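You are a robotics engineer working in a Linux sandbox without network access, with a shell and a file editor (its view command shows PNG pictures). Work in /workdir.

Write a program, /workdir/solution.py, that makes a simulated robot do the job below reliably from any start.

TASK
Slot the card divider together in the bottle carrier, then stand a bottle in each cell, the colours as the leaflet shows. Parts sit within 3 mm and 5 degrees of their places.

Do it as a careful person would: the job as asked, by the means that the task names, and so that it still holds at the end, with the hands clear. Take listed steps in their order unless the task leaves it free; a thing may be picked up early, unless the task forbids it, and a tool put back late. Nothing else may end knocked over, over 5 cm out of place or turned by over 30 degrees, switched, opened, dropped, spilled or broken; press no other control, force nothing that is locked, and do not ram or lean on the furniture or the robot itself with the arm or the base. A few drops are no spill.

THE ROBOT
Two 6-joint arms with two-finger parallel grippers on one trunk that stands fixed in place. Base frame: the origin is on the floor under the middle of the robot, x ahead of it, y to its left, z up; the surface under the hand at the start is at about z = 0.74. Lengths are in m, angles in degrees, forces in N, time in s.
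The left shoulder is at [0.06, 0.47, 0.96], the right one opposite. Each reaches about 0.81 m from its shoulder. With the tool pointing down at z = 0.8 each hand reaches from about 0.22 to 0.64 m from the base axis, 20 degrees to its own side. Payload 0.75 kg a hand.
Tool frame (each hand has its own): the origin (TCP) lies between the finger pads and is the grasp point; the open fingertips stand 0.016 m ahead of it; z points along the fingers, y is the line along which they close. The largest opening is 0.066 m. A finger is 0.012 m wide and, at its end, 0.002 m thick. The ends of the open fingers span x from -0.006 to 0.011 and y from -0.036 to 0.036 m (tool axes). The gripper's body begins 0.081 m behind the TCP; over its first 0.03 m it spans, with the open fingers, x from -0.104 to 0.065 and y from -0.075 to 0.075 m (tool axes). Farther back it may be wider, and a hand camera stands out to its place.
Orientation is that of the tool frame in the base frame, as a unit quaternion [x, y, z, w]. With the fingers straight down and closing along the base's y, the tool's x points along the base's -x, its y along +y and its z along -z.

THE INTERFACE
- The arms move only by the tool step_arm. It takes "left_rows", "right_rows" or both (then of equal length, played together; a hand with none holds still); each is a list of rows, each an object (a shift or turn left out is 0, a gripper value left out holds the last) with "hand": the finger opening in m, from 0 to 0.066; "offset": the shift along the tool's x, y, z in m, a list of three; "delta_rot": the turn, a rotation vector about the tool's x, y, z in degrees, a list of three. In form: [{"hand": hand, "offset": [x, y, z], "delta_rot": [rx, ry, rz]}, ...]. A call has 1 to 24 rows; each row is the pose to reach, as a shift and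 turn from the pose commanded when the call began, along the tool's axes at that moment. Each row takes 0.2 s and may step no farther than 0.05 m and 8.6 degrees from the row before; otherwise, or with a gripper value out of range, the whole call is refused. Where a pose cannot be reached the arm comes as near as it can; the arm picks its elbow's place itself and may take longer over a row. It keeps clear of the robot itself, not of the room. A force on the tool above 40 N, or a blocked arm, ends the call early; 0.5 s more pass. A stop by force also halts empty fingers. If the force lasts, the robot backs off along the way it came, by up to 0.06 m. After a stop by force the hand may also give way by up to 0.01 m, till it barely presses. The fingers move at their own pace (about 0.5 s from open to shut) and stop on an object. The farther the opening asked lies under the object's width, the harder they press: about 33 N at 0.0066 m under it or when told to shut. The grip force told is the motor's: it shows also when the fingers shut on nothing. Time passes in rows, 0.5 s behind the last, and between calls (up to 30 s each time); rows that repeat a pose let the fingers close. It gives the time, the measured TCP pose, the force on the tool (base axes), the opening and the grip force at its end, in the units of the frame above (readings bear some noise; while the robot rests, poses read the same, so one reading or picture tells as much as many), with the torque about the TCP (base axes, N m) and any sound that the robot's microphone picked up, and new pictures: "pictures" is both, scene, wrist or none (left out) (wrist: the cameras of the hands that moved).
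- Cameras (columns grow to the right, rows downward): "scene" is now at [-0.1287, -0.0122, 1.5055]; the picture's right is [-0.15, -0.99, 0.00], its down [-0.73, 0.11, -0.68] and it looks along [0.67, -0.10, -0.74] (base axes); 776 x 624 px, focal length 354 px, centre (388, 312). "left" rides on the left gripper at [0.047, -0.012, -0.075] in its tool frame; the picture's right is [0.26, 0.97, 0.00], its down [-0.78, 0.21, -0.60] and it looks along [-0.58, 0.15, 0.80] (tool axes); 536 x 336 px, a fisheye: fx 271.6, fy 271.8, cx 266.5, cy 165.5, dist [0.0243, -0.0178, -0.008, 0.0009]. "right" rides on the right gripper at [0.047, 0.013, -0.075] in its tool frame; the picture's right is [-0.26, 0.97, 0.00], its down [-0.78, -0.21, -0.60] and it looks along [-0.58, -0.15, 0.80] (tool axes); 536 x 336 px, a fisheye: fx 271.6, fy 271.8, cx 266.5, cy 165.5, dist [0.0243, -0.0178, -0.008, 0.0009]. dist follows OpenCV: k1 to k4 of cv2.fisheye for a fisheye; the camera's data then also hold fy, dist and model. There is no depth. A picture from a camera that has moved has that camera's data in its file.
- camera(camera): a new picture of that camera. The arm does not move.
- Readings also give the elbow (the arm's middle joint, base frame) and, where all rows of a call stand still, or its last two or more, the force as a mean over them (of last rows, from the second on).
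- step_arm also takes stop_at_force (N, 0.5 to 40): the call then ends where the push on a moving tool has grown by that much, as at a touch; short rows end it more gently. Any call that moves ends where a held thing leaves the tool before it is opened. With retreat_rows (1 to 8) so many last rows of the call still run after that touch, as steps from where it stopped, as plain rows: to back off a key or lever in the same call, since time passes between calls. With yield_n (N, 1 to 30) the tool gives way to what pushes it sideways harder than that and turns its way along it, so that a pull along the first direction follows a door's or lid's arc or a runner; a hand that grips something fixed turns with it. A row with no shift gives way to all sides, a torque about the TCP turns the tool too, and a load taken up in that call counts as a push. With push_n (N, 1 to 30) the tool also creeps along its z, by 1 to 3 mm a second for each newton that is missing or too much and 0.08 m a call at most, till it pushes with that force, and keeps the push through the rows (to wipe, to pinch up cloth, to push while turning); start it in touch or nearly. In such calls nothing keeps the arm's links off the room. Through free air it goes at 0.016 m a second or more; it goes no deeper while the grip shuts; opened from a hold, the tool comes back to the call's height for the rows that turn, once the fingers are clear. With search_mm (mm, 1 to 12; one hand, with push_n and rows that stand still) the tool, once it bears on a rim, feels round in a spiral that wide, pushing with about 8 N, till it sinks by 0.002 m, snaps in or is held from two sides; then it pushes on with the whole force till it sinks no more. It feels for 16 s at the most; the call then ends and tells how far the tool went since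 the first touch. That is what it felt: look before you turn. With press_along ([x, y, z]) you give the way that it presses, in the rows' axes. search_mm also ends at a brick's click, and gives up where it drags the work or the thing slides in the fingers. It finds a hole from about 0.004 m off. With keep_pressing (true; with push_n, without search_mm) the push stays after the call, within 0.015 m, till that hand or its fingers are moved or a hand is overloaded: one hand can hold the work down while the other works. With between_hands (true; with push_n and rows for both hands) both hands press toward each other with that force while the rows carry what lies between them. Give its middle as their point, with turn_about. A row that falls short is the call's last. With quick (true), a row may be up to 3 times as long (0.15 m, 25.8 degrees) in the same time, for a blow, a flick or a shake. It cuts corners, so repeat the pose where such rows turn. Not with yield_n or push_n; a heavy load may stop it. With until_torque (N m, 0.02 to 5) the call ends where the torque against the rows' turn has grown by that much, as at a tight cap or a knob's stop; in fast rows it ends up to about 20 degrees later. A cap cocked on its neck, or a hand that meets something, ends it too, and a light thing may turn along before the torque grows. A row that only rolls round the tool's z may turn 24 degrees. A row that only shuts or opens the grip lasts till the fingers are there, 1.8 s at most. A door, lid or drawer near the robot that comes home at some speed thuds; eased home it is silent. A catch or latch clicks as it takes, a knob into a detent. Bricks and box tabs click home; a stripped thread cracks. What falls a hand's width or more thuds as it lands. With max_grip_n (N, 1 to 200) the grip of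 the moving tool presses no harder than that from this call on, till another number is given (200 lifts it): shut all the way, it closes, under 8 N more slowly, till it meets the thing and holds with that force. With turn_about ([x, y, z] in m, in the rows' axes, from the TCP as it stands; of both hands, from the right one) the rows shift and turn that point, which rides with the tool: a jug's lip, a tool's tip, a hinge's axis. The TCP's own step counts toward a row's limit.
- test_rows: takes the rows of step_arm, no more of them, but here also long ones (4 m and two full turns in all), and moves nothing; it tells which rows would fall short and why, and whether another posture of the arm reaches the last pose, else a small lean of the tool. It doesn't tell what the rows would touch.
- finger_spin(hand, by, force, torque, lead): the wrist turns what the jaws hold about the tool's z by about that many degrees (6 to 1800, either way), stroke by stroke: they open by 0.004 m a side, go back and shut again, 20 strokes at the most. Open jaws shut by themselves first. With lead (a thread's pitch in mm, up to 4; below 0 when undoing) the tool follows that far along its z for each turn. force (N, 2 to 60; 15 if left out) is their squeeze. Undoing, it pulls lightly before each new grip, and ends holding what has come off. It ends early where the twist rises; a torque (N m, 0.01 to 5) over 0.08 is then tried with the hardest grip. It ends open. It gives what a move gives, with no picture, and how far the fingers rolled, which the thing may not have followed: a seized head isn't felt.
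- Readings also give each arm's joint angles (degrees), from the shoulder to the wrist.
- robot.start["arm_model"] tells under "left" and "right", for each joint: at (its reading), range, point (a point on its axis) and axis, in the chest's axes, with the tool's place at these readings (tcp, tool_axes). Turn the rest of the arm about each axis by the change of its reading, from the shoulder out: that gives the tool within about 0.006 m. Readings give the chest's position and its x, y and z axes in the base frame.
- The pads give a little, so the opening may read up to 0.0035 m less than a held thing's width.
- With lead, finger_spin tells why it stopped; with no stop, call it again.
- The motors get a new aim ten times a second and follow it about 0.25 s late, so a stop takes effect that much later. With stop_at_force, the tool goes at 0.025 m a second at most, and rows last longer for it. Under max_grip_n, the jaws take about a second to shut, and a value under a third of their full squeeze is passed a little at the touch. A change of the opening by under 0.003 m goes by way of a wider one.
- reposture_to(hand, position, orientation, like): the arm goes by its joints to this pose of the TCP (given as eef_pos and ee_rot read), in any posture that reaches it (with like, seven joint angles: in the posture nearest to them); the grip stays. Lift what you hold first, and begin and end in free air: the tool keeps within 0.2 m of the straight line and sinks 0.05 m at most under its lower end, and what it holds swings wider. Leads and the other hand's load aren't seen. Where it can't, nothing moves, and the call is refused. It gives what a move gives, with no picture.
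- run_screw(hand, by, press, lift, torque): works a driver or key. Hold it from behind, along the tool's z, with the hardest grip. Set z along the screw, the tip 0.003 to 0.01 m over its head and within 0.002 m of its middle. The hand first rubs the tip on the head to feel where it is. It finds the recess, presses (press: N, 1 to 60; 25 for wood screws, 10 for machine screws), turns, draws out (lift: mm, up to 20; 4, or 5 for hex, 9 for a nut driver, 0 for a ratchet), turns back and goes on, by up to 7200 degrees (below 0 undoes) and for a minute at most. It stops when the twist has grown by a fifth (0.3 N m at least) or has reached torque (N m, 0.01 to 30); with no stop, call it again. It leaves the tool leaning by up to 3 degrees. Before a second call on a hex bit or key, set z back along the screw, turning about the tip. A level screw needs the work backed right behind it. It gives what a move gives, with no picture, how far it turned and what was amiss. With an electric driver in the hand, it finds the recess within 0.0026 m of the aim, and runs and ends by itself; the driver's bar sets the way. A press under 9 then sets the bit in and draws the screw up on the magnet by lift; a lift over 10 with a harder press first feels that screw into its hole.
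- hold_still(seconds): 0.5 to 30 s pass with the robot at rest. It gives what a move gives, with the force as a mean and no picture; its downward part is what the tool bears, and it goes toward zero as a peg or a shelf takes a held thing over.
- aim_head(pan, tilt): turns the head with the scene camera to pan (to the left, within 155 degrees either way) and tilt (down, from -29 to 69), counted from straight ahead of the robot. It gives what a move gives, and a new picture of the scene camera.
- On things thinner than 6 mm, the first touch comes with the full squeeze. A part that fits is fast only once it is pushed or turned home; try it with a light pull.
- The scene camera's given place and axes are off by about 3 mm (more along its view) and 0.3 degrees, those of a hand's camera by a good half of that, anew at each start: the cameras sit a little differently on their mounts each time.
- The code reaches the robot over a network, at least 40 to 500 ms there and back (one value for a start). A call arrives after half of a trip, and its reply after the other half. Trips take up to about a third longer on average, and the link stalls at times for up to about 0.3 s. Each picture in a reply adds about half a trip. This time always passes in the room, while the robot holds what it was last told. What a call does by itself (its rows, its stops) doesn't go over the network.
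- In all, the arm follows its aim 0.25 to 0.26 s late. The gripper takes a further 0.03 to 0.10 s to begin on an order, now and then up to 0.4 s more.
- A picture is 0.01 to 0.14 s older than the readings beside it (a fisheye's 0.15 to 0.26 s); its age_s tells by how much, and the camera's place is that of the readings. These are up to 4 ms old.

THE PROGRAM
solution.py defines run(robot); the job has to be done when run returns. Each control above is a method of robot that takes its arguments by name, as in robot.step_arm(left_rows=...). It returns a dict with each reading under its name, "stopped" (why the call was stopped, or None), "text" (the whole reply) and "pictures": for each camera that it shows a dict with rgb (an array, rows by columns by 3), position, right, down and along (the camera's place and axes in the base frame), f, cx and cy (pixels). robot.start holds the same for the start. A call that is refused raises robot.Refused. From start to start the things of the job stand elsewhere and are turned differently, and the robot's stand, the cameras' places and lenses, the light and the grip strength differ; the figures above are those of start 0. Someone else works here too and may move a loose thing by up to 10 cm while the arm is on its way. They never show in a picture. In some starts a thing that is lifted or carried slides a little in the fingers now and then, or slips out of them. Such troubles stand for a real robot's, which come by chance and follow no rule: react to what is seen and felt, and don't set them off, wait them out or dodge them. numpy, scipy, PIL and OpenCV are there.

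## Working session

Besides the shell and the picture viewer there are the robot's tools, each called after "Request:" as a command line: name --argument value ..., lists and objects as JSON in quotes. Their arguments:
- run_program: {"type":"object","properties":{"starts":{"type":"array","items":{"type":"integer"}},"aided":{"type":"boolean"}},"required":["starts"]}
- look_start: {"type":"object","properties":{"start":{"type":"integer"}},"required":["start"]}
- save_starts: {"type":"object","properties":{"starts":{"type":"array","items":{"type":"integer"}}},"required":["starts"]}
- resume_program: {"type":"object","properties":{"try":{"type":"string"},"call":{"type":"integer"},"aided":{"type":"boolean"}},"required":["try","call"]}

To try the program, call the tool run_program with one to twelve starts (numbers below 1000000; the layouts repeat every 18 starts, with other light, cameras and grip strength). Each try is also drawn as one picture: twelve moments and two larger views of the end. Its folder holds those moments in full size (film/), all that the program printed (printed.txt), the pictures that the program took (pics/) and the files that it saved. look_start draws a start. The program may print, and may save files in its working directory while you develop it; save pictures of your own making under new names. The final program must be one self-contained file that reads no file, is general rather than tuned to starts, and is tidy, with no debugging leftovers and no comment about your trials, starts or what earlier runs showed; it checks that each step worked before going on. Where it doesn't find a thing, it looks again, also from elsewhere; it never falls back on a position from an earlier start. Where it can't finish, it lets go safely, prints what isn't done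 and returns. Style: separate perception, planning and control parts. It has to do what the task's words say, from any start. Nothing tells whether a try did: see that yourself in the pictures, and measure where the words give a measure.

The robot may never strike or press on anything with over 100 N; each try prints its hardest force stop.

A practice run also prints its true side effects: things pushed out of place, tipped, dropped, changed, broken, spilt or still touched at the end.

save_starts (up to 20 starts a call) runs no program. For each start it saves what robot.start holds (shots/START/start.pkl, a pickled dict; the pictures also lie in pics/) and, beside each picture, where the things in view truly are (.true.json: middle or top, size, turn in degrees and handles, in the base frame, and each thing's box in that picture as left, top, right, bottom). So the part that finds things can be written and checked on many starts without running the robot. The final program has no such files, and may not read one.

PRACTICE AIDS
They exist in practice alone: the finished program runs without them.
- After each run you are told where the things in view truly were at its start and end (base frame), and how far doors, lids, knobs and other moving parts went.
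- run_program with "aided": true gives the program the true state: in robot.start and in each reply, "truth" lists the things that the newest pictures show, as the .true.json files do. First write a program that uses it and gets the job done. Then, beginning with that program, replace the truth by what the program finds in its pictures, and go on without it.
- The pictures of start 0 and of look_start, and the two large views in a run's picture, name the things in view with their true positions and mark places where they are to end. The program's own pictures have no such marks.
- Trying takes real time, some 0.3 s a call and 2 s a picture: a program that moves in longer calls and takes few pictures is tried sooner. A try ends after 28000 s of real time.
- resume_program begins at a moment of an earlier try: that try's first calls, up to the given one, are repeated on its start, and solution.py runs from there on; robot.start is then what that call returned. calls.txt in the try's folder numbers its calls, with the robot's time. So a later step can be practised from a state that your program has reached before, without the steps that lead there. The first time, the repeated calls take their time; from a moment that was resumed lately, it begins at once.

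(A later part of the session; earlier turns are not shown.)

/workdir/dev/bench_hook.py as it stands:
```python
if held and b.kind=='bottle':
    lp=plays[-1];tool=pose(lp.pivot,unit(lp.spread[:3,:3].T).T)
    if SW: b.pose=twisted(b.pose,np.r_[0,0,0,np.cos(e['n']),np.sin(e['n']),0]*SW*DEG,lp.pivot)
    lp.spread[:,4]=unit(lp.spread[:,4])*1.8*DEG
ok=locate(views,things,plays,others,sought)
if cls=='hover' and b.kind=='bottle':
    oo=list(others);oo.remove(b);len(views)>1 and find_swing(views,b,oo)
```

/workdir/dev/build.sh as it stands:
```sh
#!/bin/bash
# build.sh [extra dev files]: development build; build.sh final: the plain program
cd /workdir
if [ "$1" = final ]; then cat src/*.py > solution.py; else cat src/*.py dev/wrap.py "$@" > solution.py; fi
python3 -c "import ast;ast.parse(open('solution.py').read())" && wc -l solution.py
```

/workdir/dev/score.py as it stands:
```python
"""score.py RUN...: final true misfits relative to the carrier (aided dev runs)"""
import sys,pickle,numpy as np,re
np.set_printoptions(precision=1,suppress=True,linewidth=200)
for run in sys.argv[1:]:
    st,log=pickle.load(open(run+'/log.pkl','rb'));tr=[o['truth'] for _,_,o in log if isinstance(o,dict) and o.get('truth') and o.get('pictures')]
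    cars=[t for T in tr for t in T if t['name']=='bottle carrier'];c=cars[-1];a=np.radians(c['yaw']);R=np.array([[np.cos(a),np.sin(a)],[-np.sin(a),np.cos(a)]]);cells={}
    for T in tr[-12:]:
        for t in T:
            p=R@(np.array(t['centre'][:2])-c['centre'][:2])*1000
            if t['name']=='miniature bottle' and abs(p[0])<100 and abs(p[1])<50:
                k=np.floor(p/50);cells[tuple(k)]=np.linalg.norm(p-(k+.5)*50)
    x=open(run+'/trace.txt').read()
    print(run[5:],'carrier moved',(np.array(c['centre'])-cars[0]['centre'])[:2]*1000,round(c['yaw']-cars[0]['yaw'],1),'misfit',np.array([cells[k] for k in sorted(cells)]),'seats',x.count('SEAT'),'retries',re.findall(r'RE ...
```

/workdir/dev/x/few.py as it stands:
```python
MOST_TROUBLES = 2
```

```bash
cd /workdir/dev && cat s7.py && export OMP_NUM_THREADS=1 && (R='011*' timeout 560 python3 s7.py > /tmp/s7a.txt 2>&1 & R='010*' timeout 560 python3 s7.py > /tmp/s7b.txt 2>&1; wait); cat /tmp/s7a.txt /tmp/s7b.txt | cut -c1-250
```

```text
"""s7.py: all first surveys, in parallel; misses, false finds, colour counts, least rating"""
from lib import *
from multiprocessing import Pool
cv2.setNumThreads(1)
def one(run):
    e=[e for e in looks(run) if e['what']=='parts'][0]
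    views,others,scene=revive(e['args']);truth={}
    for t in e['truth']:
        if t['name'] in KIND and 'carr' not in t['name'] and t['foot_top_z'][0]<.742:truth[tuple(np.round(t['centre'],2))]=t
    found=find_standing(views,scene,Counter(long=1,short=3),others);out=[];left=dict(truth);good=[]
    for p in found:
        k=[k for k,t in truth.items() if KIND[t['name']]==p.kind and np.linalg.norm(p.pose[:2,3]-t['centre'][:2])<.018]
        for x in k:left.pop(x,0)
        if not k:out.append('FALSE %s %s'%(p.name,p.pose[:2,3]))
        else:good.append(p)
    c=Counter(p.colour for p in good if p.colour)
    if set(c.values())!={2}:out.append(dict(c))
    lf=[t for t in others if t.kind=='leaflet'][0];L=read_leaflet(views,lf,[o for o in others if o is not lf]+found)
    if L!=list(COLOURS+COLOURS[::-1]):out.append(f'LEAFLET {L}')
    sc=[support([v],others[0],others) for v in views[:5]]
    return run[:3]+run[9:],'cal %.2f'%min(sc),*out,*['MISSED %s %s'%(t['name'][:5],t['centre'][:2]) for t in left.values()]
if __name__=='__main__':
    with Pool(2) as p:
        R=[r.split('/')[-2] for r in sorted(glob.glob('/workdir/runs/%s/looks.pkl'%os.environ.get('R','01*')))]
        for r in p.imap(one,R):print(*r,end=' | ' if len(r)==2 else '\n',flush=True)
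01114 cal 0.84 | 01115 cal 0.89 | 01116 cal 0.84 | 01117 cal 0.84 | 01118 cal 0.88 | 01119 cal 0.85 | 01121 cal 0.89 | 01122 cal 0.88 {'blue': 2, 'amber': 1, 'green': 2, 'clear': 2} MISSED minia [0.212, -0.419]
01123 cal 0.96 | 01124 cal 0.88 | 0100 cal 0.86 | 01010 cal 0.86 | 01011 cal 0.91 | 01012 cal 0.83 | 0104 cal 0.83 | 0105 cal 0.93 | 0106 cal 0.90 | 0107 cal 0.88 | 0108 cal 0.95 | 0109 cal 0.89 | 
```

```bash
cd /workdir && dev/build.sh dev/x/few.py && cp -r src /tmp/src_013
```

```text
2113 solution.py
```

Request:
run_program --starts '[14,19,25,26,27,28,29,30,31,32]' --aided true

```text
start 14: the program ran to its end; ended at 911 s after 545 calls; force stops 0; side effects: none; picture: runs/013_start14/film.png
truly, at the start (base frame, m): long divider strip middle [0.59, 0.38, 0.781], turned -90.0 degrees; short divider strip middle [0.45, 0.3, 0.781], turned 0.0 degrees; short divider strip middle [0.45, 0.37, 0.781], turned 0.0 degrees; short divider strip middle [0.45, 0.44, 0.781], turned 0.0 degrees; miniature bottle middle [0.337, -0.144, 0.809], turned -52.0 degrees; miniature bottle middle [0.451, -0.34, 0.809], turned 89.0 degrees; miniature bottle middle [0.306, 0.089, 0.809], turned 36.0 degrees; miniature bottle middle [0.519, -0.109, 0.809], turned -94.0 degrees; miniature bottle middle [0.597, 0.024, 0.809], turned -89.0 degrees; miniature bottle middle [0.246, -0.223, 0.809], turned 91.0 degrees; miniature bottle middle [0.684, -0.221, 0.809], turned 92.0 degrees; miniature bottle middle [0.583, -0.219, 0.809], turned -16.0 degrees; bottle carrier middle [0.465, 0.1, 0.769], turned -90.0 degrees
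truly, at the end (base frame, m): long divider strip middle [0.466, 0.099, 0.787], turned -90.0 degrees; short divider strip middle [0.466, 0.099, 0.787], turned 0.0 degrees; short divider strip middle [0.466, 0.048, 0.787], turned -180.0 degrees; short divider strip middle [0.465, 0.148, 0.787], turned -180.0 degrees; miniature bottle middle [0.44, 0.173, 0.815], turned -42.0 degrees; miniature bottle middle [0.492, 0.023, 0.815], turned 82.0 degrees; miniature bottle middle [0.441, 0.124, 0.815], turned 38.0 degrees; miniature bottle middle [0.49, 0.074, 0.815], turned -113.0 degrees; miniature bottle middle [0.489, 0.123, 0.815], turned -49.0 degrees; miniature bottle middle [0.441, 0.073, 0.815], turned 144.0 degrees; miniature bottle middle [0.44, 0.024, 0.815], turned 122.0 degrees; miniature bottle middle [0.491, 0.173, 0.815], turned 75.0 degrees
Done: the divider and all bottles are in place.

start 19: the program ran to its end; ended at 866 s after 521 calls; force stops 0; side effects: none; picture: runs/013_start19/film.png
truly, at the start (base frame, m): long divider strip middle [0.59, 0.28, 0.781], turned -90.0 degrees; short divider strip middle [0.45, 0.2, 0.781], turned 0.0 degrees; short divider strip middle [0.45, 0.27, 0.781], turned 0.0 degrees; short divider strip middle [0.45, 0.34, 0.781], turned 0.0 degrees; miniature bottle middle [0.588, -0.142, 0.809], turned -107.0 degrees; miniature bottle middle [0.33, -0.125, 0.809], turned -29.0 degrees; miniature bottle middle [0.419, -0.223, 0.809], turned 77.0 degrees; miniature bottle middle [0.596, -0.074, 0.809], turned -4.0 degrees; miniature bottle middle [0.384, -0.506, 0.809], turned -108.0 degrees; miniature bottle middle [0.4, -0.383, 0.809], turned 31.0 degrees; miniature bottle middle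 [0.54, -0.284, 0.809], turned 173.0 degrees; miniature bottle middle [0.498, -0.191, 0.809], turned 0.0 degrees; bottle carrier middle [0.465, 0.0, 0.769], turned -90.0 degrees
truly, at the end (base frame, m): long divider strip middle [0.468, -0.002, 0.787], turned -90.0 degrees; short divider strip middle [0.467, -0.003, 0.787], turned 0.0 degrees; short divider strip middle [0.467, -0.053, 0.787], turned 0.0 degrees; short divider strip middle [0.467, 0.047, 0.787], turned 180.0 degrees; miniature bottle middle [0.491, -0.077, 0.815], turned -87.0 degrees; miniature bottle middle [0.441, 0.071, 0.815], turned -19.0 degrees; miniature bottle middle [0.493, -0.027, 0.815], turned 57.0 degrees; miniature bottle middle [0.443, 0.022, 0.815], turned -4.0 degrees; miniature bottle middle [0.442, -0.027, 0.815], turned -16.0 degrees; miniature bottle middle [0.492, 0.022, 0.815], turned 111.0 degrees; miniature bottle middle [0.443, -0.077, 0.815], turned -137.0 degrees; miniature bottle middle [0.493, 0.073, 0.815], turned 50.0 degrees
Done: the divider and all bottles are in place.

start 25: the program ran to its end; ended at 1089 s after 561 calls; force stops 0; side effects: none; picture: runs/013_start25/film.png
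truly, at the start (base frame, m): long divider strip middle [0.64, 0.23, 0.781], turned -90.0 degrees; short divider strip middle [0.5, 0.15, 0.781], turned 0.0 degrees; short divider strip middle [0.5, 0.22, 0.781], turned 0.0 degrees; short divider strip middle [0.5, 0.29, 0.781], turned 0.0 degrees; miniature bottle middle [0.249, -0.348, 0.809], turned -130.0 degrees; miniature bottle middle [0.572, -0.562, 0.809], turned 137.0 degrees; miniature bottle middle [0.324, -0.54, 0.809], turned 123.0 degrees; miniature bottle middle [0.626, -0.171, 0.809], turned -13.0 degrees; miniature bottle middle [0.391, -0.132, 0.809], turned -117.0 degrees; miniature bottle middle [0.595, -0.369, 0.809], turned -168.0 degrees; miniature bottle middle [0.448, -0.258, 0.809], turned 130.0 degrees; miniature bottle middle [0.305, -0.227, 0.809], turned -77.0 degrees; bottle carrier middle [0.515, -0.05, 0.769], turned -90.0 degrees
truly, at the end (base frame, m): long divider strip middle [0.517, -0.051, 0.787], turned -90.0 degrees; short divider strip middle [0.516, -0.05, 0.787], turned -179.0 degrees; short divider strip middle [0.517, -0.1, 0.787], turned -180.0 degrees; short divider strip middle [0.516, 0.0, 0.787], turned 0.0 degrees; miniature bottle middle [0.492, 0.025, 0.815], turned -89.0 degrees; miniature bottle middle [0.541, -0.125, 0.815], turned 167.0 degrees; miniature bottle middle [0.541, -0.076, 0.815], turned 145.0 degrees; miniature bottle middle [0.49, -0.026, 0.815], turned 7.0 degrees; miniature bottle middle [0.541, -0.025, 0.815], turned -90.0 degrees; miniature bottle middle [0.492, -0.077, 0.815], turned -162.0 degrees; miniature bottle middle [0.492, -0.125, 0.815], turned 101.0 degrees; miniature bottle middle [0.541, 0.026, 0.815], turned -27.0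 degrees
Done: the divider and all bottles are in place.

start 26: the program ran to its end; ended at 1017 s after 584 calls; force stops 0; side effects: none; picture: runs/013_start26/film.png
truly, at the start (base frame, m): long divider strip middle [0.59, 0.18, 0.781], turned -90.0 degrees; short divider strip middle [0.45, 0.1, 0.781], turned 0.0 degrees; short divider strip middle [0.45, 0.17, 0.781], turned 0.0 degrees; short divider strip middle [0.45, 0.24, 0.781], turned 0.0 degrees; miniature bottle middle [0.285, -0.098, 0.809], turned 90.0 degrees; miniature bottle middle [0.357, -0.344, 0.809], turned -5.0 degrees; miniature bottle middle [0.553, -0.518, 0.809], turned 11.0 degrees; miniature bottle middle [0.587, -0.322, 0.809], turned -165.0 degrees; miniature bottle middle [0.591, -0.238, 0.809], turned 85.0 degrees; miniature bottle middle [0.462, -0.426, 0.809], turned -119.0 degrees; miniature bottle middle [0.713, -0.407, 0.809], turned -46.0 degrees; miniature bottle middle [0.354, 0.022, 0.809], turned 102.0 degrees; bottle carrier middle [0.465, -0.1, 0.769], turned -90.0 degrees
truly, at the end (base frame, m): long divider strip middle [0.468, -0.101, 0.787], turned -90.0 degrees; short divider strip middle [0.468, -0.052, 0.787], turned 1.0 degrees; short divider strip middle [0.468, -0.101, 0.787], turned -180.0 degrees; short divider strip middle [0.468, -0.152, 0.787], turned -180.0 degrees; miniature bottle middle [0.494, -0.176, 0.815], turned 60.0 degrees; miniature bottle middle [0.443, -0.028, 0.815], turned 25.0 degrees; miniature bottle middle [0.493, -0.125, 0.815], turned 49.0 degrees; miniature bottle middle [0.443, -0.077, 0.815], turned -134.0 degrees; miniature bottle middle [0.492, -0.077, 0.815], turned 106.0 degrees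; miniature bottle middle [0.443, -0.127, 0.815], turned -105.0 degrees; miniature bottle middle [0.492, -0.025, 0.815], turned 15.0 degrees; miniature bottle middle [0.443, -0.177, 0.815], turned 41.0 degrees
Done: the divider and all bottles are in place.

start 27: the program ran to its end; ended at 1068 s after 526 calls; force stops 0; side effects: none; picture: runs/013_start27/film.png
truly, at the start (base frame, m): long divider strip middle [0.59, 0.38, 0.781], turned -90.0 degrees; short divider strip middle [0.45, 0.3, 0.781], turned 0.0 degrees; short divider strip middle [0.45, 0.37, 0.781], turned 0.0 degrees; short divider strip middle [0.45, 0.44, 0.781], turned 0.0 degrees; miniature bottle middle [0.243, -0.149, 0.809], turned 91.0 degrees; miniature bottle middle [0.332, 0.09, 0.809], turned -131.0 degrees; miniature bottle middle [0.711, -0.323, 0.809], turned -35.0 degrees; miniature bottle middle [0.59, -0.088, 0.809], turned -14.0 degrees; miniature bottle middle [0.543, -0.153, 0.809], turned 178.0 degrees; miniature bottle middle [0.498, -0.399, 0.809], turned -157.0 degrees; miniature bottle middle [0.234, -0.062, 0.809], turned 81.0 degrees; miniature bottle middle [0.682, -0.142, 0.809], turned -118.0 degrees; bottle carrier middle [0.465, 0.1, 0.769], turned -90.0 degrees
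truly, at the end (base frame, m): long divider strip middle [0.466, 0.1, 0.787], turned -90.0 degrees; short divider strip middle [0.466, 0.099, 0.787], turned 0.0 degrees; short divider strip middle [0.467, 0.049, 0.787], turned -180.0 degrees; short divider strip middle [0.465, 0.149, 0.787], turned -180.0 degrees; miniature bottle middle [0.439, 0.173, 0.815], turned 122.0 degrees; miniature bottle middle [0.49, 0.025, 0.815], turned 159.0 degrees; miniature bottle middle [0.491, 0.074, 0.815], turned 16.0 degrees; miniature bottle middle [0.441, 0.125, 0.815], turned 26.0 degrees; miniature bottle middle [0.49, 0.124, 0.815], turned -109.0 degrees; miniature bottle middle [0.442, 0.075, 0.815], turned -77.0 degrees; miniature bottle middle [0.49, 0.174, 0.815], turned 112.0 degrees; miniature bottle middle [0.443, 0.025, 0.815], turned -108.0 degrees
Done: the divider and all bottles are in place.

start 28: the program ran to its end; ended at 957 s after 571 calls; force stops 0; side effects: none; picture: runs/013_start28/film.png
truly, at the start (base frame, m): long divider strip middle [0.64, 0.23, 0.781], turned -90.0 degrees; short divider strip middle [0.5, 0.15, 0.781], turned 0.0 degrees; short divider strip middle [0.5, 0.22, 0.781], turned 0.0 degrees; short divider strip middle [0.5, 0.29, 0.781], turned 0.0 degrees; miniature bottle middle [0.549, -0.342, 0.809], turned -122.0 degrees; miniature bottle middle [0.638, -0.557, 0.809], turned 147.0 degrees; miniature bottle middle [0.397, -0.512, 0.809], turned -106.0 degrees; miniature bottle middle [0.642, -0.232, 0.809], turned 165.0 degrees; miniature bottle middle [0.686, -0.109, 0.809], turned 98.0 degrees; miniature bottle middle [0.508, -0.427, 0.809], turned 166.0 degrees; miniature bottle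 middle [0.382, -0.351, 0.809], turned -114.0 degrees; miniature bottle middle [0.426, -0.208, 0.809], turned 79.0 degrees; bottle carrier middle [0.515, -0.05, 0.769], turned -90.0 degrees
truly, at the end (base frame, m): long divider strip middle [0.516, -0.05, 0.787], turned -90.0 degrees; short divider strip middle [0.516, -0.05, 0.787], turned 0.0 degrees; short divider strip middle [0.516, -0.1, 0.787], turned -180.0 degrees; short divider strip middle [0.515, 0.0, 0.787], turned 1.0 degrees; miniature bottle middle [0.491, 0.026, 0.815], turned -75.0 degrees; miniature bottle middle [0.542, -0.125, 0.815], turned -164.0 degrees; miniature bottle middle [0.541, -0.074, 0.815], turned -96.0 degrees; miniature bottle middle [0.491, -0.024, 0.815], turned -174.0 degrees; miniature bottle middle [0.54, -0.024, 0.815], turned 128.0 degrees; miniature bottle middle [0.49, -0.074, 0.815], turned 168.0 degrees; miniature bottle middle [0.49, -0.125, 0.815], turned -134.0 degrees; miniature bottle middle [0.541, 0.025, 0.815], turned 122.0 degrees
Done: the divider and all bottles are in place.

start 29: the program ran to its end; ended at 1102 s after 593 calls; force stops 0; side effects: none; picture: runs/013_start29/film.png
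truly, at the start (base frame, m): long divider strip middle [0.59, 0.23, 0.781], turned -90.0 degrees; short divider strip middle [0.45, 0.15, 0.781], turned 0.0 degrees; short divider strip middle [0.45, 0.22, 0.781], turned 0.0 degrees; short divider strip middle [0.45, 0.29, 0.781], turned 0.0 degrees; miniature bottle middle [0.625, -0.108, 0.809], turned 23.0 degrees; miniature bottle middle [0.538, -0.373, 0.809], turned 23.0 degrees; miniature bottle middle [0.292, -0.325, 0.809], turned 51.0 degrees; miniature bottle middle [0.402, -0.296, 0.809], turned -82.0 degrees; miniature bottle middle [0.628, -0.335, 0.809], turned -32.0 degrees; miniature bottle middle [0.476, -0.507, 0.809], turned 175.0 degrees; miniature bottle middle [0.294, -0.13, 0.809], turned -30.0 degrees; miniature bottle middle [0.28, -0.023, 0.809], turned -99.0 degrees; bottle carrier middle [0.465, -0.05, 0.769], turned -90.0 degrees
truly, at the end (base frame, m): long divider strip middle [0.467, -0.05, 0.787], turned -90.0 degrees; short divider strip middle [0.466, -0.05, 0.787], turned 0.0 degrees; short divider strip middle [0.466, -0.1, 0.787], turned 179.0 degrees; short divider strip middle [0.466, 0.0, 0.787], turned 180.0 degrees; miniature bottle middle [0.44, 0.026, 0.815], turned 63.0 degrees; miniature bottle middle [0.49, -0.124, 0.815], turned 13.0 degrees; miniature bottle middle [0.492, -0.074, 0.815], turned 40.0 degrees; miniature bottle middle [0.441, -0.025, 0.815], turned -43.0 degrees; miniature bottle middle [0.491, -0.025, 0.815], turned 18.0 degrees; miniature bottle middle [0.44, -0.073, 0.815], turned -166.0 degrees; miniature bottle middle [0.441, -0.125, 0.815], turned -44.0 degrees; miniature bottle middle [0.493, 0.025, 0.815], turned -100.0 degrees
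Done: the divider and all bottles are in place.

start 30: the program ran to its end; ended at 909 s after 528 calls; force stops 0; side effects: none; picture: runs/013_start30/film.png
truly, at the start (base frame, m): long divider strip middle [0.59, 0.18, 0.781], turned -90.0 degrees; short divider strip middle [0.45, 0.1, 0.781], turned 0.0 degrees; short divider strip middle [0.45, 0.17, 0.781], turned 0.0 degrees; short divider strip middle [0.45, 0.24, 0.781], turned 0.0 degrees; miniature bottle middle [0.318, -0.138, 0.809], turned 109.0 degrees; miniature bottle middle [0.469, -0.487, 0.809], turned 38.0 degrees; miniature bottle middle [0.332, -0.494, 0.809], turned -61.0 degrees; miniature bottle middle [0.421, -0.262, 0.809], turned 146.0 degrees; miniature bottle middle [0.453, -0.374, 0.809], turned -11.0 degrees; miniature bottle middle [0.596, -0.232, 0.809], turned -65.0 degrees; miniature bottle middle [0.601, -0.402, 0.809], turned -141.0 degrees; miniature bottle middle [0.607, -0.038, 0.809], turned -108.0 degrees; bottle carrier middle [0.465, -0.1, 0.769], turned -90.0 degrees
truly, at the end (base frame, m): long divider strip middle [0.469, -0.1, 0.787], turned -90.0 degrees; short divider strip middle [0.468, -0.1, 0.787], turned -180.0 degrees; short divider strip middle [0.468, -0.15, 0.787], turned -180.0 degrees; short divider strip middle [0.468, -0.05, 0.787], turned 0.0 degrees; miniature bottle middle [0.442, -0.024, 0.815], turned 109.0 degrees; miniature bottle middle [0.493, -0.175, 0.815], turned 70.0 degrees; miniature bottle middle [0.494, -0.124, 0.815], turned -31.0 degrees; miniature bottle middle [0.445, -0.075, 0.815], turned 176.0 degrees; miniature bottle middle [0.445, -0.125, 0.815], turned 41.0 degrees; miniature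 bottle middle [0.493, -0.076, 0.815], turned -45.0 degrees; miniature bottle middle [0.445, -0.177, 0.815], turned -91.0 degrees; miniature bottle middle [0.494, -0.024, 0.815], turned -78.0 degrees
Done: the divider and all bottles are in place.

start 31: the program ran to its end; ended at 982 s after 524 calls; force stops 0; side effects: none; picture: runs/013_start31/film.png
truly, at the start (base frame, m): long divider strip middle [0.64, 0.38, 0.781], turned -90.0 degrees; short divider strip middle [0.5, 0.3, 0.781], turned 0.0 degrees; short divider strip middle [0.5, 0.37, 0.781], turned 0.0 degrees; short divider strip middle [0.5, 0.44, 0.781], turned 0.0 degrees; miniature bottle middle [0.415, 0.101, 0.809], turned 143.0 degrees; miniature bottle middle [0.753, -0.214, 0.809], turned 56.0 degrees; miniature bottle middle [0.467, -0.29, 0.809], turned 3.0 degrees; miniature bottle middle [0.613, -0.043, 0.809], turned 114.0 degrees; miniature bottle middle [0.534, -0.143, 0.809], turned 64.0 degrees; miniature bottle middle [0.464, -0.377, 0.809], turned 108.0 degrees; miniature bottle middle [0.7, -0.385, 0.809], turned 142.0 degrees; miniature bottle middle [0.292, -0.185, 0.809], turned 18.0 degrees; bottle carrier middle [0.515, 0.1, 0.769], turned -90.0 degrees
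truly, at the end (base frame, m): long divider strip middle [0.515, 0.1, 0.787], turned -90.0 degrees; short divider strip middle [0.515, 0.101, 0.787], turned -1.0 degrees; short divider strip middle [0.516, 0.05, 0.787], turned -1.0 degrees; short divider strip middle [0.516, 0.151, 0.787], turned 180.0 degrees; miniature bottle middle [0.489, 0.175, 0.815], turned 166.0 degrees; miniature bottle middle [0.539, 0.025, 0.815], turned 95.0 degrees; miniature bottle middle [0.54, 0.074, 0.815], turned 83.0 degrees; miniature bottle middle [0.49, 0.125, 0.815], turned 113.0 degrees; miniature bottle middle [0.541, 0.125, 0.815], turned 99.0 degrees; miniature bottle middle [0.492, 0.075, 0.815], turned -164.0 degrees; miniature bottle middle [0.489, 0.025, 0.815], turned -173.0 degrees; miniature bottle middle [0.542, 0.175, 0.815], turned 26.0 degrees
Done: the divider and all bottles are in place.

start 32: the program ran to its end; ended at 988 s after 575 calls; force stops 0; side effects: none; picture: runs/013_start32/film.png
truly, at the start (base frame, m): long divider strip middle [0.59, 0.38, 0.781], turned -90.0 degrees; short divider strip middle [0.45, 0.3, 0.781], turned 0.0 degrees; short divider strip middle [0.45, 0.37, 0.781], turned 0.0 degrees; short divider strip middle [0.45, 0.44, 0.781], turned 0.0 degrees; miniature bottle middle [0.337, -0.144, 0.809], turned -52.0 degrees; miniature bottle middle [0.451, -0.34, 0.809], turned 89.0 degrees; miniature bottle middle [0.306, 0.089, 0.809], turned 36.0 degrees; miniature bottle middle [0.519, -0.109, 0.809], turned -94.0 degrees; miniature bottle middle [0.597, 0.024, 0.809], turned -89.0 degrees; miniature bottle middle [0.246, -0.223, 0.809], turned 91.0 degrees; miniature bottle middle [0.684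, -0.221, 0.809], turned 92.0 degrees; miniature bottle middle [0.583, -0.219, 0.809], turned -16.0 degrees; bottle carrier middle [0.465, 0.1, 0.769], turned -90.0 degrees; leaflet middle [0.756, 0.202, 0.873], turned -92.0 degrees
truly, at the end (base frame, m): long divider strip middle [0.467, 0.099, 0.787], turned -90.0 degrees; short divider strip middle [0.467, 0.099, 0.787], turned 0.0 degrees; short divider strip middle [0.467, 0.049, 0.787], turned 0.0 degrees; short divider strip middle [0.467, 0.149, 0.787], turned 180.0 degrees; miniature bottle middle [0.337, -0.144, 0.809], turned -52.0 degrees; miniature bottle middle [0.491, 0.025, 0.815], turned 81.0 degrees; miniature bottle middle [0.297, -0.058, 0.762], turned 44.0 degrees; miniature bottle middle [0.491, 0.075, 0.815], turned -113.0 degrees; miniature bottle middle [0.493, 0.123, 0.815], turned -49.0 degrees; miniature bottle middle [0.246, -0.223, 0.809], turned 91.0 degrees; miniature bottle middle [0.684, -0.221, 0.809], turned 92.0 degrees; miniature bottle middle [0.49, 0.174, 0.815], turned 102.0 degrees
Trouble: the left arm stopped: stopped in row 10 (left hand): the held thing left the tool; the commanded pose is now the measured one.
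Trouble: no part found for the front cell 2.
Trouble: no part found for the front cell 2.
Not done: nothing sits in the front cell 2, front cell 3, front cell 1, front cell 4.
```

```bash
cd /workdir && python3 dev/score.py runs/013_* 2>&1 | cut -c1-220; grep -c RETRIES runs/013_*/trace.txt; grep -h -E "SWIVEL|STOP|!!" runs/013_*/trace.txt | cut -c1-200; grep -n -B14 -A6 "STOP" runs/013_start32/trace.txt | cut -c1-260
```

```text
013_start14 carrier moved [ 1. -2.] 0.0 misfit [1.  0.  1.  2.  0.  1.4 1.4 1. ] seats 15 retries ['short 1 48']
013_start19 carrier moved [ 2. -3.] 0.0 misfit [1.4 1.4 1.  0.  1.  1.4 1.4 1.4] seats 14 retries []
013_start25 carrier moved [ 1. -1.] 0.0 misfit [1.4 2.  1.  1.  1.4 0.  1.4 1. ] seats 13 retries []
013_start26 carrier moved [ 3. -2.] 0.0 misfit [1.  2.2 0.  1.  0.  2.  0.  1.4] seats 16 retries []
013_start27 carrier moved [ 1. -1.] 0.0 misfit [2.2 1.  1.  1.  1.4 0.  2.2 1.4] seats 13 retries []
013_start28 carrier moved [1. 0.] 0.0 misfit [1.  0.  1.  1.4 1.4 1.  1.  1. ] seats 16 retries ['short 1 6']
013_start29 carrier moved [1. 0.] 0.0 misfit [1.4 2.  0.  0.  2.2 1.4 0.  1.4] seats 15 retries []
013_start30 carrier moved [3. 0.] 0.0 misfit [1.4 1.4 2.  1.  2.  1.4 2.8 0. ] seats 13 retries []
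013_start31 carrier moved [0. 0.] 0.0 misfit [1. 2. 0. 1. 2. 1. 1. 1.] seats 12 retries ['short 2 54']
013_start32 carrier moved [ 2. -1.] 0.0 misfit [2.  1.4 1.4 1.4] seats 12 retries []
runs/013_start14/trace.txt:1
runs/013_start19/trace.txt:0
runs/013_start25/trace.txt:0
runs/013_start26/trace.txt:0
runs/013_start27/trace.txt:0
runs/013_start28/trace.txt:1
runs/013_start29/trace.txt:0
runs/013_start30/trace.txt:0
runs/013_start31/trace.txt:1
runs/013_start32/trace.txt:0
[545 911s] !! Done: the divider and all bottles are in place.
[521 866s] !! Done: the divider and all bottles are in place.
[561 1088s] !! Done: the divider and all bottles are in place.
[584 1017s] !! Done: the divider and all bottles are in place.
[526 1068s] !! Done: the divider and all bottles are in place.
[373 646s]   SWIVEL [ 0.   0.1 -0.5 -0.  -2.5  0. ] err[ 1.8  0.1 -0.7] lean 2.9/1
[502 855s]   SWIVEL [ 0.2  0.7 -0.3 -4.1 -2.7  0. ] err[ 1.4 -0.7  0. ] lean 3.8/2
[571 956s] !! Done: the divider and all bottles are in place.
[593 1102s] !! Done: the divider and all bottles are in place.
[528 909s] !! Done: the divider and all bottles are in place.
[275 527s]   SWIVEL [-0.1  0.   0.1  0.3 -0.4 -0. ] err[0.2 0.4 0.3] lean 0.9/0
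[524 982s] !! Done: the divider and all bottles are in place.
[410 664s] STOP/SOUND stopped in row 10 (left hand): the held thing left the tool; the commanded pose is now the measured one []
[410 664s] !! Trouble: the left arm stopped: stopped in row 10 (left hand): the held thing left the tool; the commanded pose is now the measured one.
[492 820s] !! Trouble: no part found for the front cell 2.
[572 977s] !! Trouble: no part found for the front cell 2.
[575 988s] !! Not done: nothing sits in the front cell 2, front cell 3, front cell 1, front cell 4.
362-[394 637s]     grip r 0.0 0.0172 e [-0.1 -0.1 -0.6  0.   0.   0. ] F [1.7, 1.9, 0.0]
363-[395 638s]     mv r 4 [489.8  22.9 874.7] e [-0.9 -0.2 -0.4  0.2  0.1  0.1] F [0.4, 0.1, 0.0] q [ 43.  45.  62.  28.  40. 145.]
364-[396 640s]     grip r 0.029 0.0289 e [-0.2 -0.2 -0.1  0.   0.   0. ] F [1.6, 1.4, 0.0]
365-[397 642s]     mv r 7 [488.7  22.5 969.2] e [-0.1 -0.6  0.6 -0.  -0.2  0.1] F [0.1, 0.6, -2.0] q [ 43.  41.  52.  24.  54. 151.]
366-[398 643s]     grip r 0.066 0.0659 e [ 0.1 -0.5 -1.7 -0.1 -0.  -0. ] F [-1.2, -1.0, -1.5]
367-[401 644s]   look True clear bottle [0.92, 0.85] err[ 0.2 -1.  -0.5] lean 0.0/0 | carrier [0.98, 0.91] true[0.467, 0.099]-90 off[-2.  -1.2  0.5] | mat [0.98, 0.97]  moved [ 0.1  0.2 -0.3 -0.1 -0.  -0. ] [-0.2 -0.2  0.  -0.   0.   0. ] [0. 0. 0. 0. 0. 0.] [
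368-[401 644s] SEAT clear bottle back cell 4 0.5 [-0.5  0.1  0. ] err[ 0.2 -1.  -0.5] lean 0.0/0
369-[401 644s] PLAN 3.7s ('green bottle', array([303. ,  86.7, 740. ]), 'front cell 2', [('left', 35, 0.8)])
370-[402 653s]     mv l 20 [ 303.    86.7 1030. ] e [ 0.1 -0.2 -0.5  0.3  0.1 -0. ] F [0.5, -3.2, 0.5] q [-71.  11.  90.  37.  73. 100.]
371-[404 654s]   look True green bottle [0.86] err[-0.6 -0.4 -0.5] lean 0.0/0 moved [-0.  -0.  -0.1 -0.  -0.  -0. ] [0.4 0.7 0.  0.  0.  0. ]
372-[405 657s]     mv l 9 [303.4  87.4 903. ] e [ 0.1  0.6 -0.3  0.   0.1  0. ] F [0.6, -0.8, 1.6] q [-71.  19. 103.  45.  55.  85.]
373-[407 658s]   look True green bottle [0.78] err[-0.5 -0.3 -0.5] lean 0.0/0 moved [-0.   0.1 -1.   0.  -0.   0. ] [0.1 0.  0.  0.  0.  0. ]
374-[408 660s]     mv l 5 [303.5  87.4 868. ] e [ 0.5  0.4  0.4  0.  -0.   0.2] F [0.8, -0.7, 1.9] q [-71.  23. 105.  48.  51.  79.]
375-[409 661s]     grip l 0.0 0.0181 e [-0.2  0.7 -0.7  0.2 -0.   0.2] F [0.0, 0.3, -0.4]
376:[410 664s] STOP/SOUND stopped in row 10 (left hand): the held thing left the tool; the commanded pose is now the measured one []
377-[410 664s] !! Trouble: the left arm stopped: stopped in row 10 (left hand): the held thing left the tool; the commanded pose is now the measured one.
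378-[411 664s]     grip l 0.029 0.0289 e [ 0.7  0.7 -2.4 -0.1 -0.2  0.3] F [0.4, -0.6, 1.7]
379-[414 671s]     mv l 21 [ 310.8  558.7 1074.7] e [ 1.1  0.1 -0.2 -0.1 -0.1  0. ] F [2.5, -0.8, 1.9] q [ 20. -20. 108.  -0.  88.  97.]
380-[416 677s]     mv r 27 [ 303.5 -568.3 1075.5] e [ 1.2  0.   0.7 -0.   0.   0.4] F [2.3, -0.5, 1.1] q [-20. -20. 108.  -0.  88. 151.]
381-[418 678s]   look True carrier [0.97] true[0.467, 0.099]-90 off[-3.1 -1.1  0.5] | long strip [0.81] err[ 0.3  0.  -0.7] lean 0.2/0 | short strip [0.68] err[-0.1 -0.7  0.1] lean 0.2/0 | short strip [0.62] err[-1.   0.2 -0.2] lean 0.3/0 | short strip [0.7] e
382-[420 686s]     mv r 31 [ 170.3  -91.2 1029.2] e [-0.2  0.5 -0.1 -0.   0.1  0. ] F [-1.1, -4.1, -1.1] q [69. 11. 82. 12. 92. 43.]
```

View /workdir/runs/013_start32/film.png

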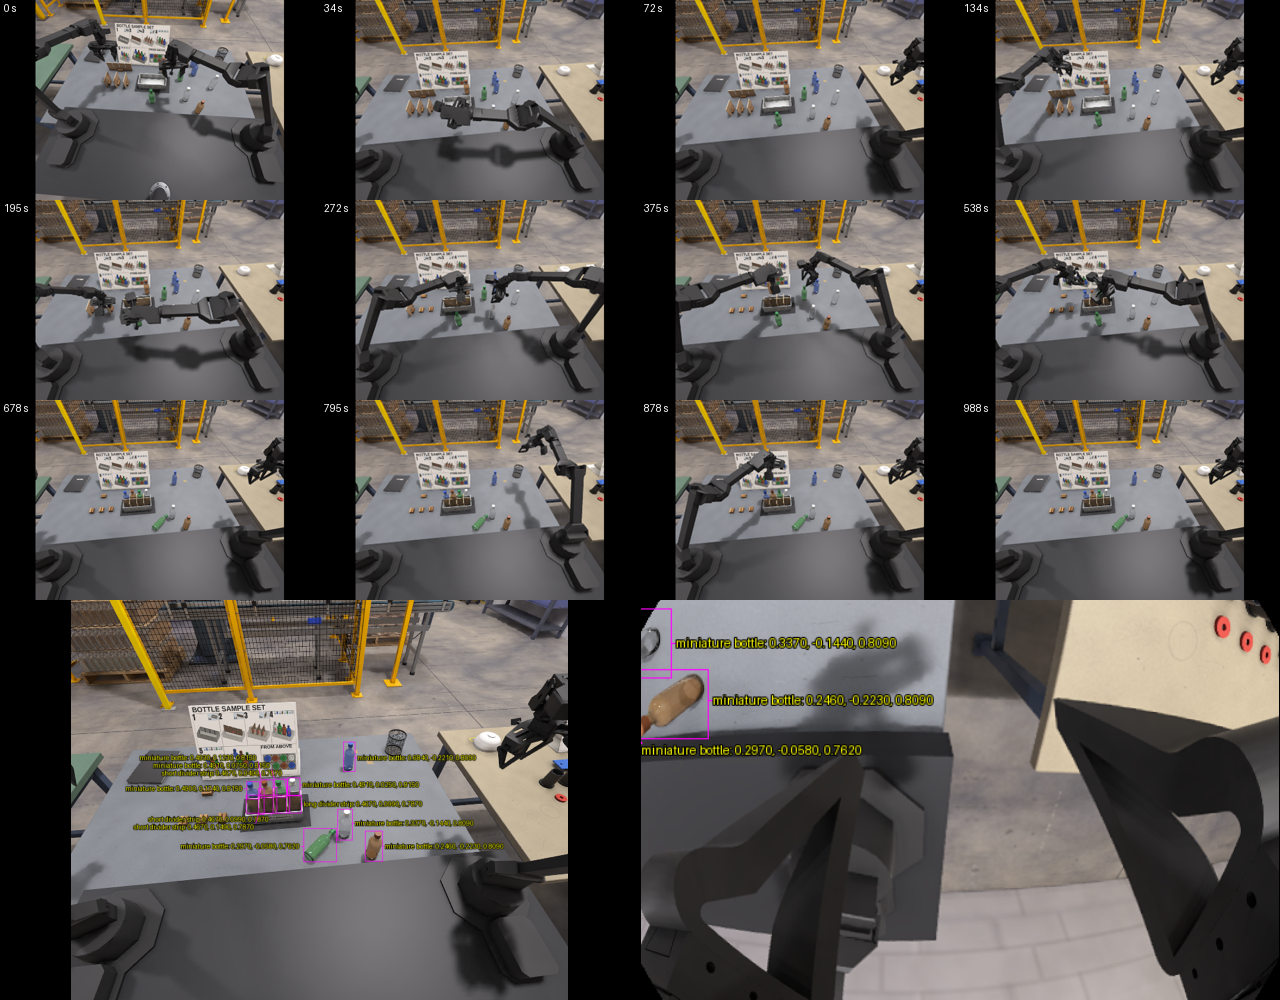

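```bash
cd /workdir && for r in 010_start12 011_start17; do grep -n -B5 -A2 "STOP" runs/$r/trace.txt | cut -c1-200; echo; done; cat dev/lib.py dev/replay.py dev/sl.py dev/sf.py
```

```text
140-[173 378s]     mv l 1 free [420.9 171.2 812. ] e [-1.6 -0.4 -0.8  0.2  0.  -0. ] F [-1.9, 2.0, 1.4] q [-50.  28. 111.  58.  32.  80.]
141-[174 379s]     mv l 1 free [420.9 171.2 812. ] e [ 0.2 -0.9 -0.4 -0.  -0.1 -0.3] F [0.2, 0.8, -1.1] q [-50.  28. 111.  58.  32.  80.]
142-[175 380s]     grip l 0.0 0.0017 e [ 0.5  0.3  0.5 -0.1  0.1  0.3] F [-1.3, 0.9, 0.4]
143-[176 383s]     mv l 11 free [421.5 170.6 974.1] e [ 0.6  0.3 -1.   0.1  0.2  0.1] F [0.1, 0.0, -2.4] q [-50.  10. 101.  34.  51. 111.]
144-[176 383s] PLAN 0.2s ('short strip', array([450.2, 170.9, 901. ]), 'right slot', [('left', 35, 1.1), ('right', 35, 1.8)])
145:[178 393s] STOP/SOUND stopped in row 13 (left hand): the held thing left the tool; the commanded pose is now the measured one []
146-[178 393s] !! Trouble: the left arm stopped: stopped in row 13 (left hand): the held thing left the tool; the commanded pose is now the measured one.
147-[179 395s]     grip l 0.016 0.0157 e [ 0.3  1.1 -0.6  0.4 -0.2 -0.2] F [-1.5, 2.5, 0.2]

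205-[223 425s]   look True amber bottle [0.96] err[-2.2  0.  -0.5] lean 0.0/0 moved [ 0.  -0.   0.1  0.  -0.  -0. ] [-0.9 -0.1  0.   0.   0.   0. ]
206-[224 428s]     mv r 9 [ 541.4 -200.3  903. ] e [-0.4 -0.3  0.   0.1 -0.2  0.1] F [0.3, 0.3, 0.6] q [16. 38. 74. 44. 66. 84.]
207-[226 430s]   look True amber bottle [0.83] err[-2.7 -0.9 -0.5] lean 0.0/0 moved [-0.  -0.1 -0.6 -0.  -0.  -0. ] [-0.5 -0.9  0.   0.   0.   0. ]
208-[227 432s]     mv r 5 [ 540.9 -201.2  868. ] e [-0.6 -0.8  1.1 -0.2 -0.1 -0.2] F [1.4, -0.1, 1.5] q [16. 40. 76. 46. 62. 80.]
209-[228 434s]     grip r 0.0 0.0181 e [-0.4  0.1 -1.4  0.   0.1  0.1] F [2.2, 1.4, -0.6]
210:[229 436s] STOP/SOUND stopped in row 8 (right hand): the held thing left the tool; the commanded pose is now the measured one []
211-[229 436s] !! Trouble: the right arm stopped: stopped in row 8 (right hand): the held thing left the tool; the commanded pose is now the measured one.
212-[230 437s]     mv l 3 [486.9  45.9 932. ] e [ 0.4 -1.  -1.  -0.1  0.1 -0. ] F [-0.4, -0.5, -2.3] q [-49.  43.  51.  12.  71. 128.]
--
243-[265 518s]   look True amber bottle [0.96] err[-1.5  0.2 -0.5] lean 0.0/0 moved [ 0.   0.   0.1 -0.   0.  -0. ] [ 0.1 -0.3  0.   0.   0.   0. ]
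244-[266 521s]     mv r 9 [ 524.1 -192.2  903. ] e [ 0.2 -0.7  0.4  0.1 -0.1 -0. ] F [-0.3, 0.2, 1.1] q [ 44.  31.  85. -51.  54. -92.]
245-[268 522s]   look True amber bottle [0.88] err[-2.2  0.6 -0.5] lean 0.0/0 moved [-0.1 -0.1 -1.1 -0.  -0.   0. ] [-0.7  0.4  0.   0.   0.   0. ]
246-[269 525s]     mv r 5 [ 523.4 -191.9  868. ] e [-0.3 -0.2  0.2  0.1  0.2 -0.1] F [1.6, 0.3, -0.1] q [ 44.  35.  87. -53.  51. -88.]
247-[270 526s]     grip r 0.0 0.0175 e [-0.8 -0.2 -1.3 -0.2  0.1 -0. ] F [0.2, -0.2, -0.3]
248:[271 529s] STOP/SOUND stopped in row 11 (right hand): the held thing left the tool; the commanded pose is now the measured one []
249-[271 529s] !! Trouble: the right arm stopped: stopped in row 11 (right hand): the held thing left the tool; the commanded pose is now the measured one.
250-[273 531s]     grip r 0.029 0.0288 e [ 0.2 -0.7 -2.  -0.3 -0.2  0.1] F [0.0, 0.2, 1.9]

import glob,pickle,sys,time,json
for _f in sorted(glob.glob(__import__('os').environ.get('SRC','/workdir/src')+'/*.py')): exec(compile(open(_f).read(),_f,'exec'))
np.set_printoptions(precision=2,suppress=True,linewidth=200)
U=np.r_[[MM]*3,[DEG]*3]
def paint(view,things,others=(),sc=1,mask=True,text=''):
    im=np.clip(view.colours*120,0,255).astype(np.uint8)[...,::-1]
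    im=cv2.resize(im,None,fx=sc,fy=sc,interpolation=cv2.INTER_CUBIC)
    if mask:
        m=cv2.resize(view.lens.mask(view.opening).astype(np.uint8),None,fx=sc,fy=sc)
        cv2.drawContours(im,cv2.findContours(m,cv2.RETR_LIST,cv2.CHAIN_APPROX_SIMPLE)[0],-1,(255,128,0),1)
    for t in things:
        o=Outline(view,t,list({*things,*others}),t.top)
        for (u,v),h in zip(o.pixels,o.hits()):
            cv2.circle(im,(int(((u+.5)*sc-.5)*16),int(((v+.5)*sc-.5)*16)),12,(0,255,255) if h>.5 else (0,0,255),-1,cv2.LINE_AA,4)
    cv2.putText(im,text,(5,15),0,.5,(0,255,255))
    return im
def tile(ims,cols,out='/workdir/dev/a.png'):
    h=max(i.shape[0] for i in ims);w=max(i.shape[1] for i in ims)
    ims=[cv2.copyMakeBorder(i,0,h-i.shape[0],0,w-i.shape[1],0) for i in ims]
    while len(ims)%cols: ims.append(np.zeros_like(ims[0]))
    cv2.imwrite(out,np.vstack([np.hstack(ims[i:i+cols]) for i in range(0,len(ims),cols)]))
KIND={'long divider strip':'long','short divider strip':'short','miniature bottle':'bottle','bottle carrier':'carrier'}
def layout(i):
    seen={}
    for f in glob.glob(f'/workdir/shots/{i%18}/pics/*.true.json'):
        for t in json.load(open(f))['things']:
            if t['name'] in KIND:seen[tuple(t['centre'])]=Thing(KIND[t['name']],on_table(*t['centre'][:2],t['yaw']*DEG,.002*('carr' in t['name'])))
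    return list(seen.values())
import os
GAIN=float(os.environ.get('GAIN',1))
def spoil(im,f):
    if GAIN==1:return im
    g=GAIN**(.5 if 'scene' in f else 1)
    return np.clip(im*g+np.random.default_rng(0).normal(0,2.5*(GAIN<1),im.shape),0,255).astype(np.uint8)
def revive(x,ids=None):
    if ids is None:
        ids={'o':[]}
        if isinstance(x,list):ids['o']=revive(x[3] if len(x)==5 else x[1],ids)
    if isinstance(x,list):return [revive(y,ids) for y in x]
    if x['T']=='play':return Play(revive(x['members'],ids),x['spread'],x['pivot'])
    if id(x) not in ids:
        if x['T']=='thing':ids[id(x)]=Thing(x['kind'],x['pose'],x['colour'])
        else:
            L=Lens.__new__(Lens);L.__dict__.update(x['lens'],masks={});v=ids[id(x)]=View(spoil(cv2.imread(x['file'])[...,::-1],x['file']),L,x['pose'],ids['o'],x['balls'],x['opening']);v.file=x['file']
    return ids[id(x)]
def looks(run): return pickle.load(open(f'/workdir/runs/{run}/looks.pkl','rb'))
def plan_state(run,e):
    st=pickle.load(open(f'/workdir/runs/{run}/log.pkl','rb'))[0];ch=[Chain(s,st) for s in SIDES];t=Table()
    for c,x in zip(ch,e['errors']):c.errors=x.copy()
    (t.carrier,t.mat,t.leaflet),t.stands,t.loose,parts=revive(e['table'],{})
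    for p,a,c in zip(t.places,parts,e['colours']):p.colour=c;p.part=a[0] if a else None
    return ch,t
"""replay.py RUN...: replays a run with its own solution.py and stores every locate()/take_stock() input in RUN/looks.pkl"""
import sys,pickle,cv2,types,numpy as np,os
class Stop(BaseException):pass
class Replay:
    class Refused(Exception):pass
    def __init__(s,run): s.run=run;s.start,s.log=pickle.load(open(run+'/log.pkl','rb'));s.i=0;s.n=0;s.names=sorted((f for f in os.listdir(run+'/pics') if f.endswith('png') and not f.startswith('000')),key=lambda f:int(f.split('_')[0]))
    def __getattr__(s,name):
        def call(**k):
            if s.i>=len(s.log) or s.log[s.i][0]!=name: print('diverged',s.i,name);raise Stop
            o=s.log[s.i][2];s.i+=1
            if isinstance(o,str):raise s.Refused(o)
            s.n+=1;o=dict(o,pictures={c:dict(p) for c,p in o['pictures'].items()})
            for c,p in o['pictures'].items():
                f=f'/workdir/{s.run}/pics/'+s.names.pop(0);assert c in f;p['rgb']=cv2.imread(f)[...,::-1].copy();s.last=f
            return o
        return call
for run in sys.argv[1:]:
    m=types.ModuleType('sol');sys.modules['sol']=m;exec(compile(open(run+'/solution.py').read(),'sol','exec'),m.__dict__);R=Replay(run);out=[]
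    vi=m.View.__init__
    def init(s,*a,vi=vi,**k):vi(s,*a,**k);s.file=R.last
    m.View.__init__=init
    def dump(x,ids):
        if isinstance(x,(list,tuple)):return [dump(y,ids) for y in x]
        if isinstance(x,m.Play):return dict(T='play',members=dump(x.members,ids),spread=x.spread.copy(),pivot=x.pivot.copy())
        if id(x) not in ids:
            ids[id(x)]=dict(T='thing',kind=x.kind,pose=x.pose.copy(),colour=x.colour) if isinstance(x,m.Thing) else dict(T='view',file=x.file,pose=x.pose.copy(),balls=x.balls,opening=x.opening,lens={k:v for k,v in vars(x.lens).items() if k!='masks'})
        return ids[id(x)]
    loc=m.locate
    def locate(*a,loc=loc,**k):
        e=dict(n=R.n,what='look',args=dump(a[:5],{}),truth=list(m._D.fresh),carrier=dump(m._D.job.table.carrier,{}));e['ok']=loc(*a,**k);e['after']=dump(a[:5],{});out.append(e);return e['ok']
    m.locate=locate
    fp=m.Table.take_stock
    def take_stock(t,views,*a,fp=fp):
        out.append(dict(n=R.n,what='parts',args=dump([views,t.things(*t.loose),m._D.job.scene],{}),truth=[t for e in R.log[max(R.i-90,0):R.i] if isinstance(e[2],dict) for t in e[2].get('truth') or []]));return fp(t,views,*a)
    m.Table.take_stock=take_stock
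    def plan_step(chains,t,*a,ps=m.plan_step):
        out.append(dict(n=R.n,what='plan',errors=[c.errors.copy() for c in chains],spots=a[0],table=dump([[t.carrier,t.mat or t.carrier,t.leaflet],t.stands,t.loose,[[p.part] if p.part else [] for p in t.places]],{}),colours=[p.colour for p in t.places]));return ps(chains,t,*a)
    m.plan_step=plan_step
    so=sys.stdout;sys.stdout=open(os.devnull,'w')
    try:m.run(R,'/tmp/replay.txt',None);sys.stdout=so
    except Stop:sys.stdout=so;print(run,'diverged at',R.n,'of',len(R.log))
    pickle.dump(out,open(run+'/looks.pkl','wb'));print(run,len(out),[e['n'] for e in out if not e.get('ok',1)])
"""sl.py scale cols run:n ...: refit stored looks with the current source and draw them"""
from lib import *
import os
sc=float(sys.argv[1]);ims=[];SW=float(os.environ.get('SW',0))
for a in sys.argv[3:]:
    run,n=a.split(':');e=[e for e in looks(run) if e['n']==int(n) and e['what']=='look'][-1];views,things,plays,others,sought=revive(e['after' if os.environ.get('AFTER') else 'args'])
    b=things[0];car=[t for t in others if t.kind=='carrier'][0];ok=e['ok']
    held=b in plays[0].members;z=b.pose[2,3]-TABLE;cls=('hover' if z>.04 and car in things else 'incell' if car in things else 'carried') if held else 'seat' if car in things else 'take'
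    if not os.environ.get('AFTER'):exec(open('/workdir/dev/bench_hook.py').read())
    print(a,ok,[(t.name,[round(float(support([v],t,others)),2) for v in views]) for t in things])
    for v in views:
        im=paint(v,things,others,sc);c=(v.project((things[0].top+things[0].pose[:3,3])/2)*sc).astype(int);x=np.clip(c[0]-200,0,im.shape[1]-400);y=np.clip(c[1]-200,0,max(im.shape[0]-400,0))
        im=im[y:y+400,x:x+400].copy();cv2.putText(im,a,(5,15),0,.5,(0,255,255));ims.append(im)
tile(ims,int(sys.argv[2]))
"""sf.py scale cols run:n ...: full views of stored looks (refitted unless AFTER=1)"""
from lib import *
import os
sc=float(sys.argv[1]);ims=[]
for a in sys.argv[3:]:
    run,n=a.split(':');e=[e for e in looks(run) if e['n']==int(n) and e['what']=='look'][0];views,things,plays,others,sought=revive(e['after' if os.environ.get('AFTER') else 'args'])
    ok=e['ok'] if os.environ.get('AFTER') else locate(views,things,plays,others,sought)
    print(a,ok,[(t.name,[round(float(support([v],t,others)),2) for v in views]) for t in things])
    ims+=[paint(v,things,others,sc,text=a) for v in views]
tile(ims,int(sys.argv[2]))
```

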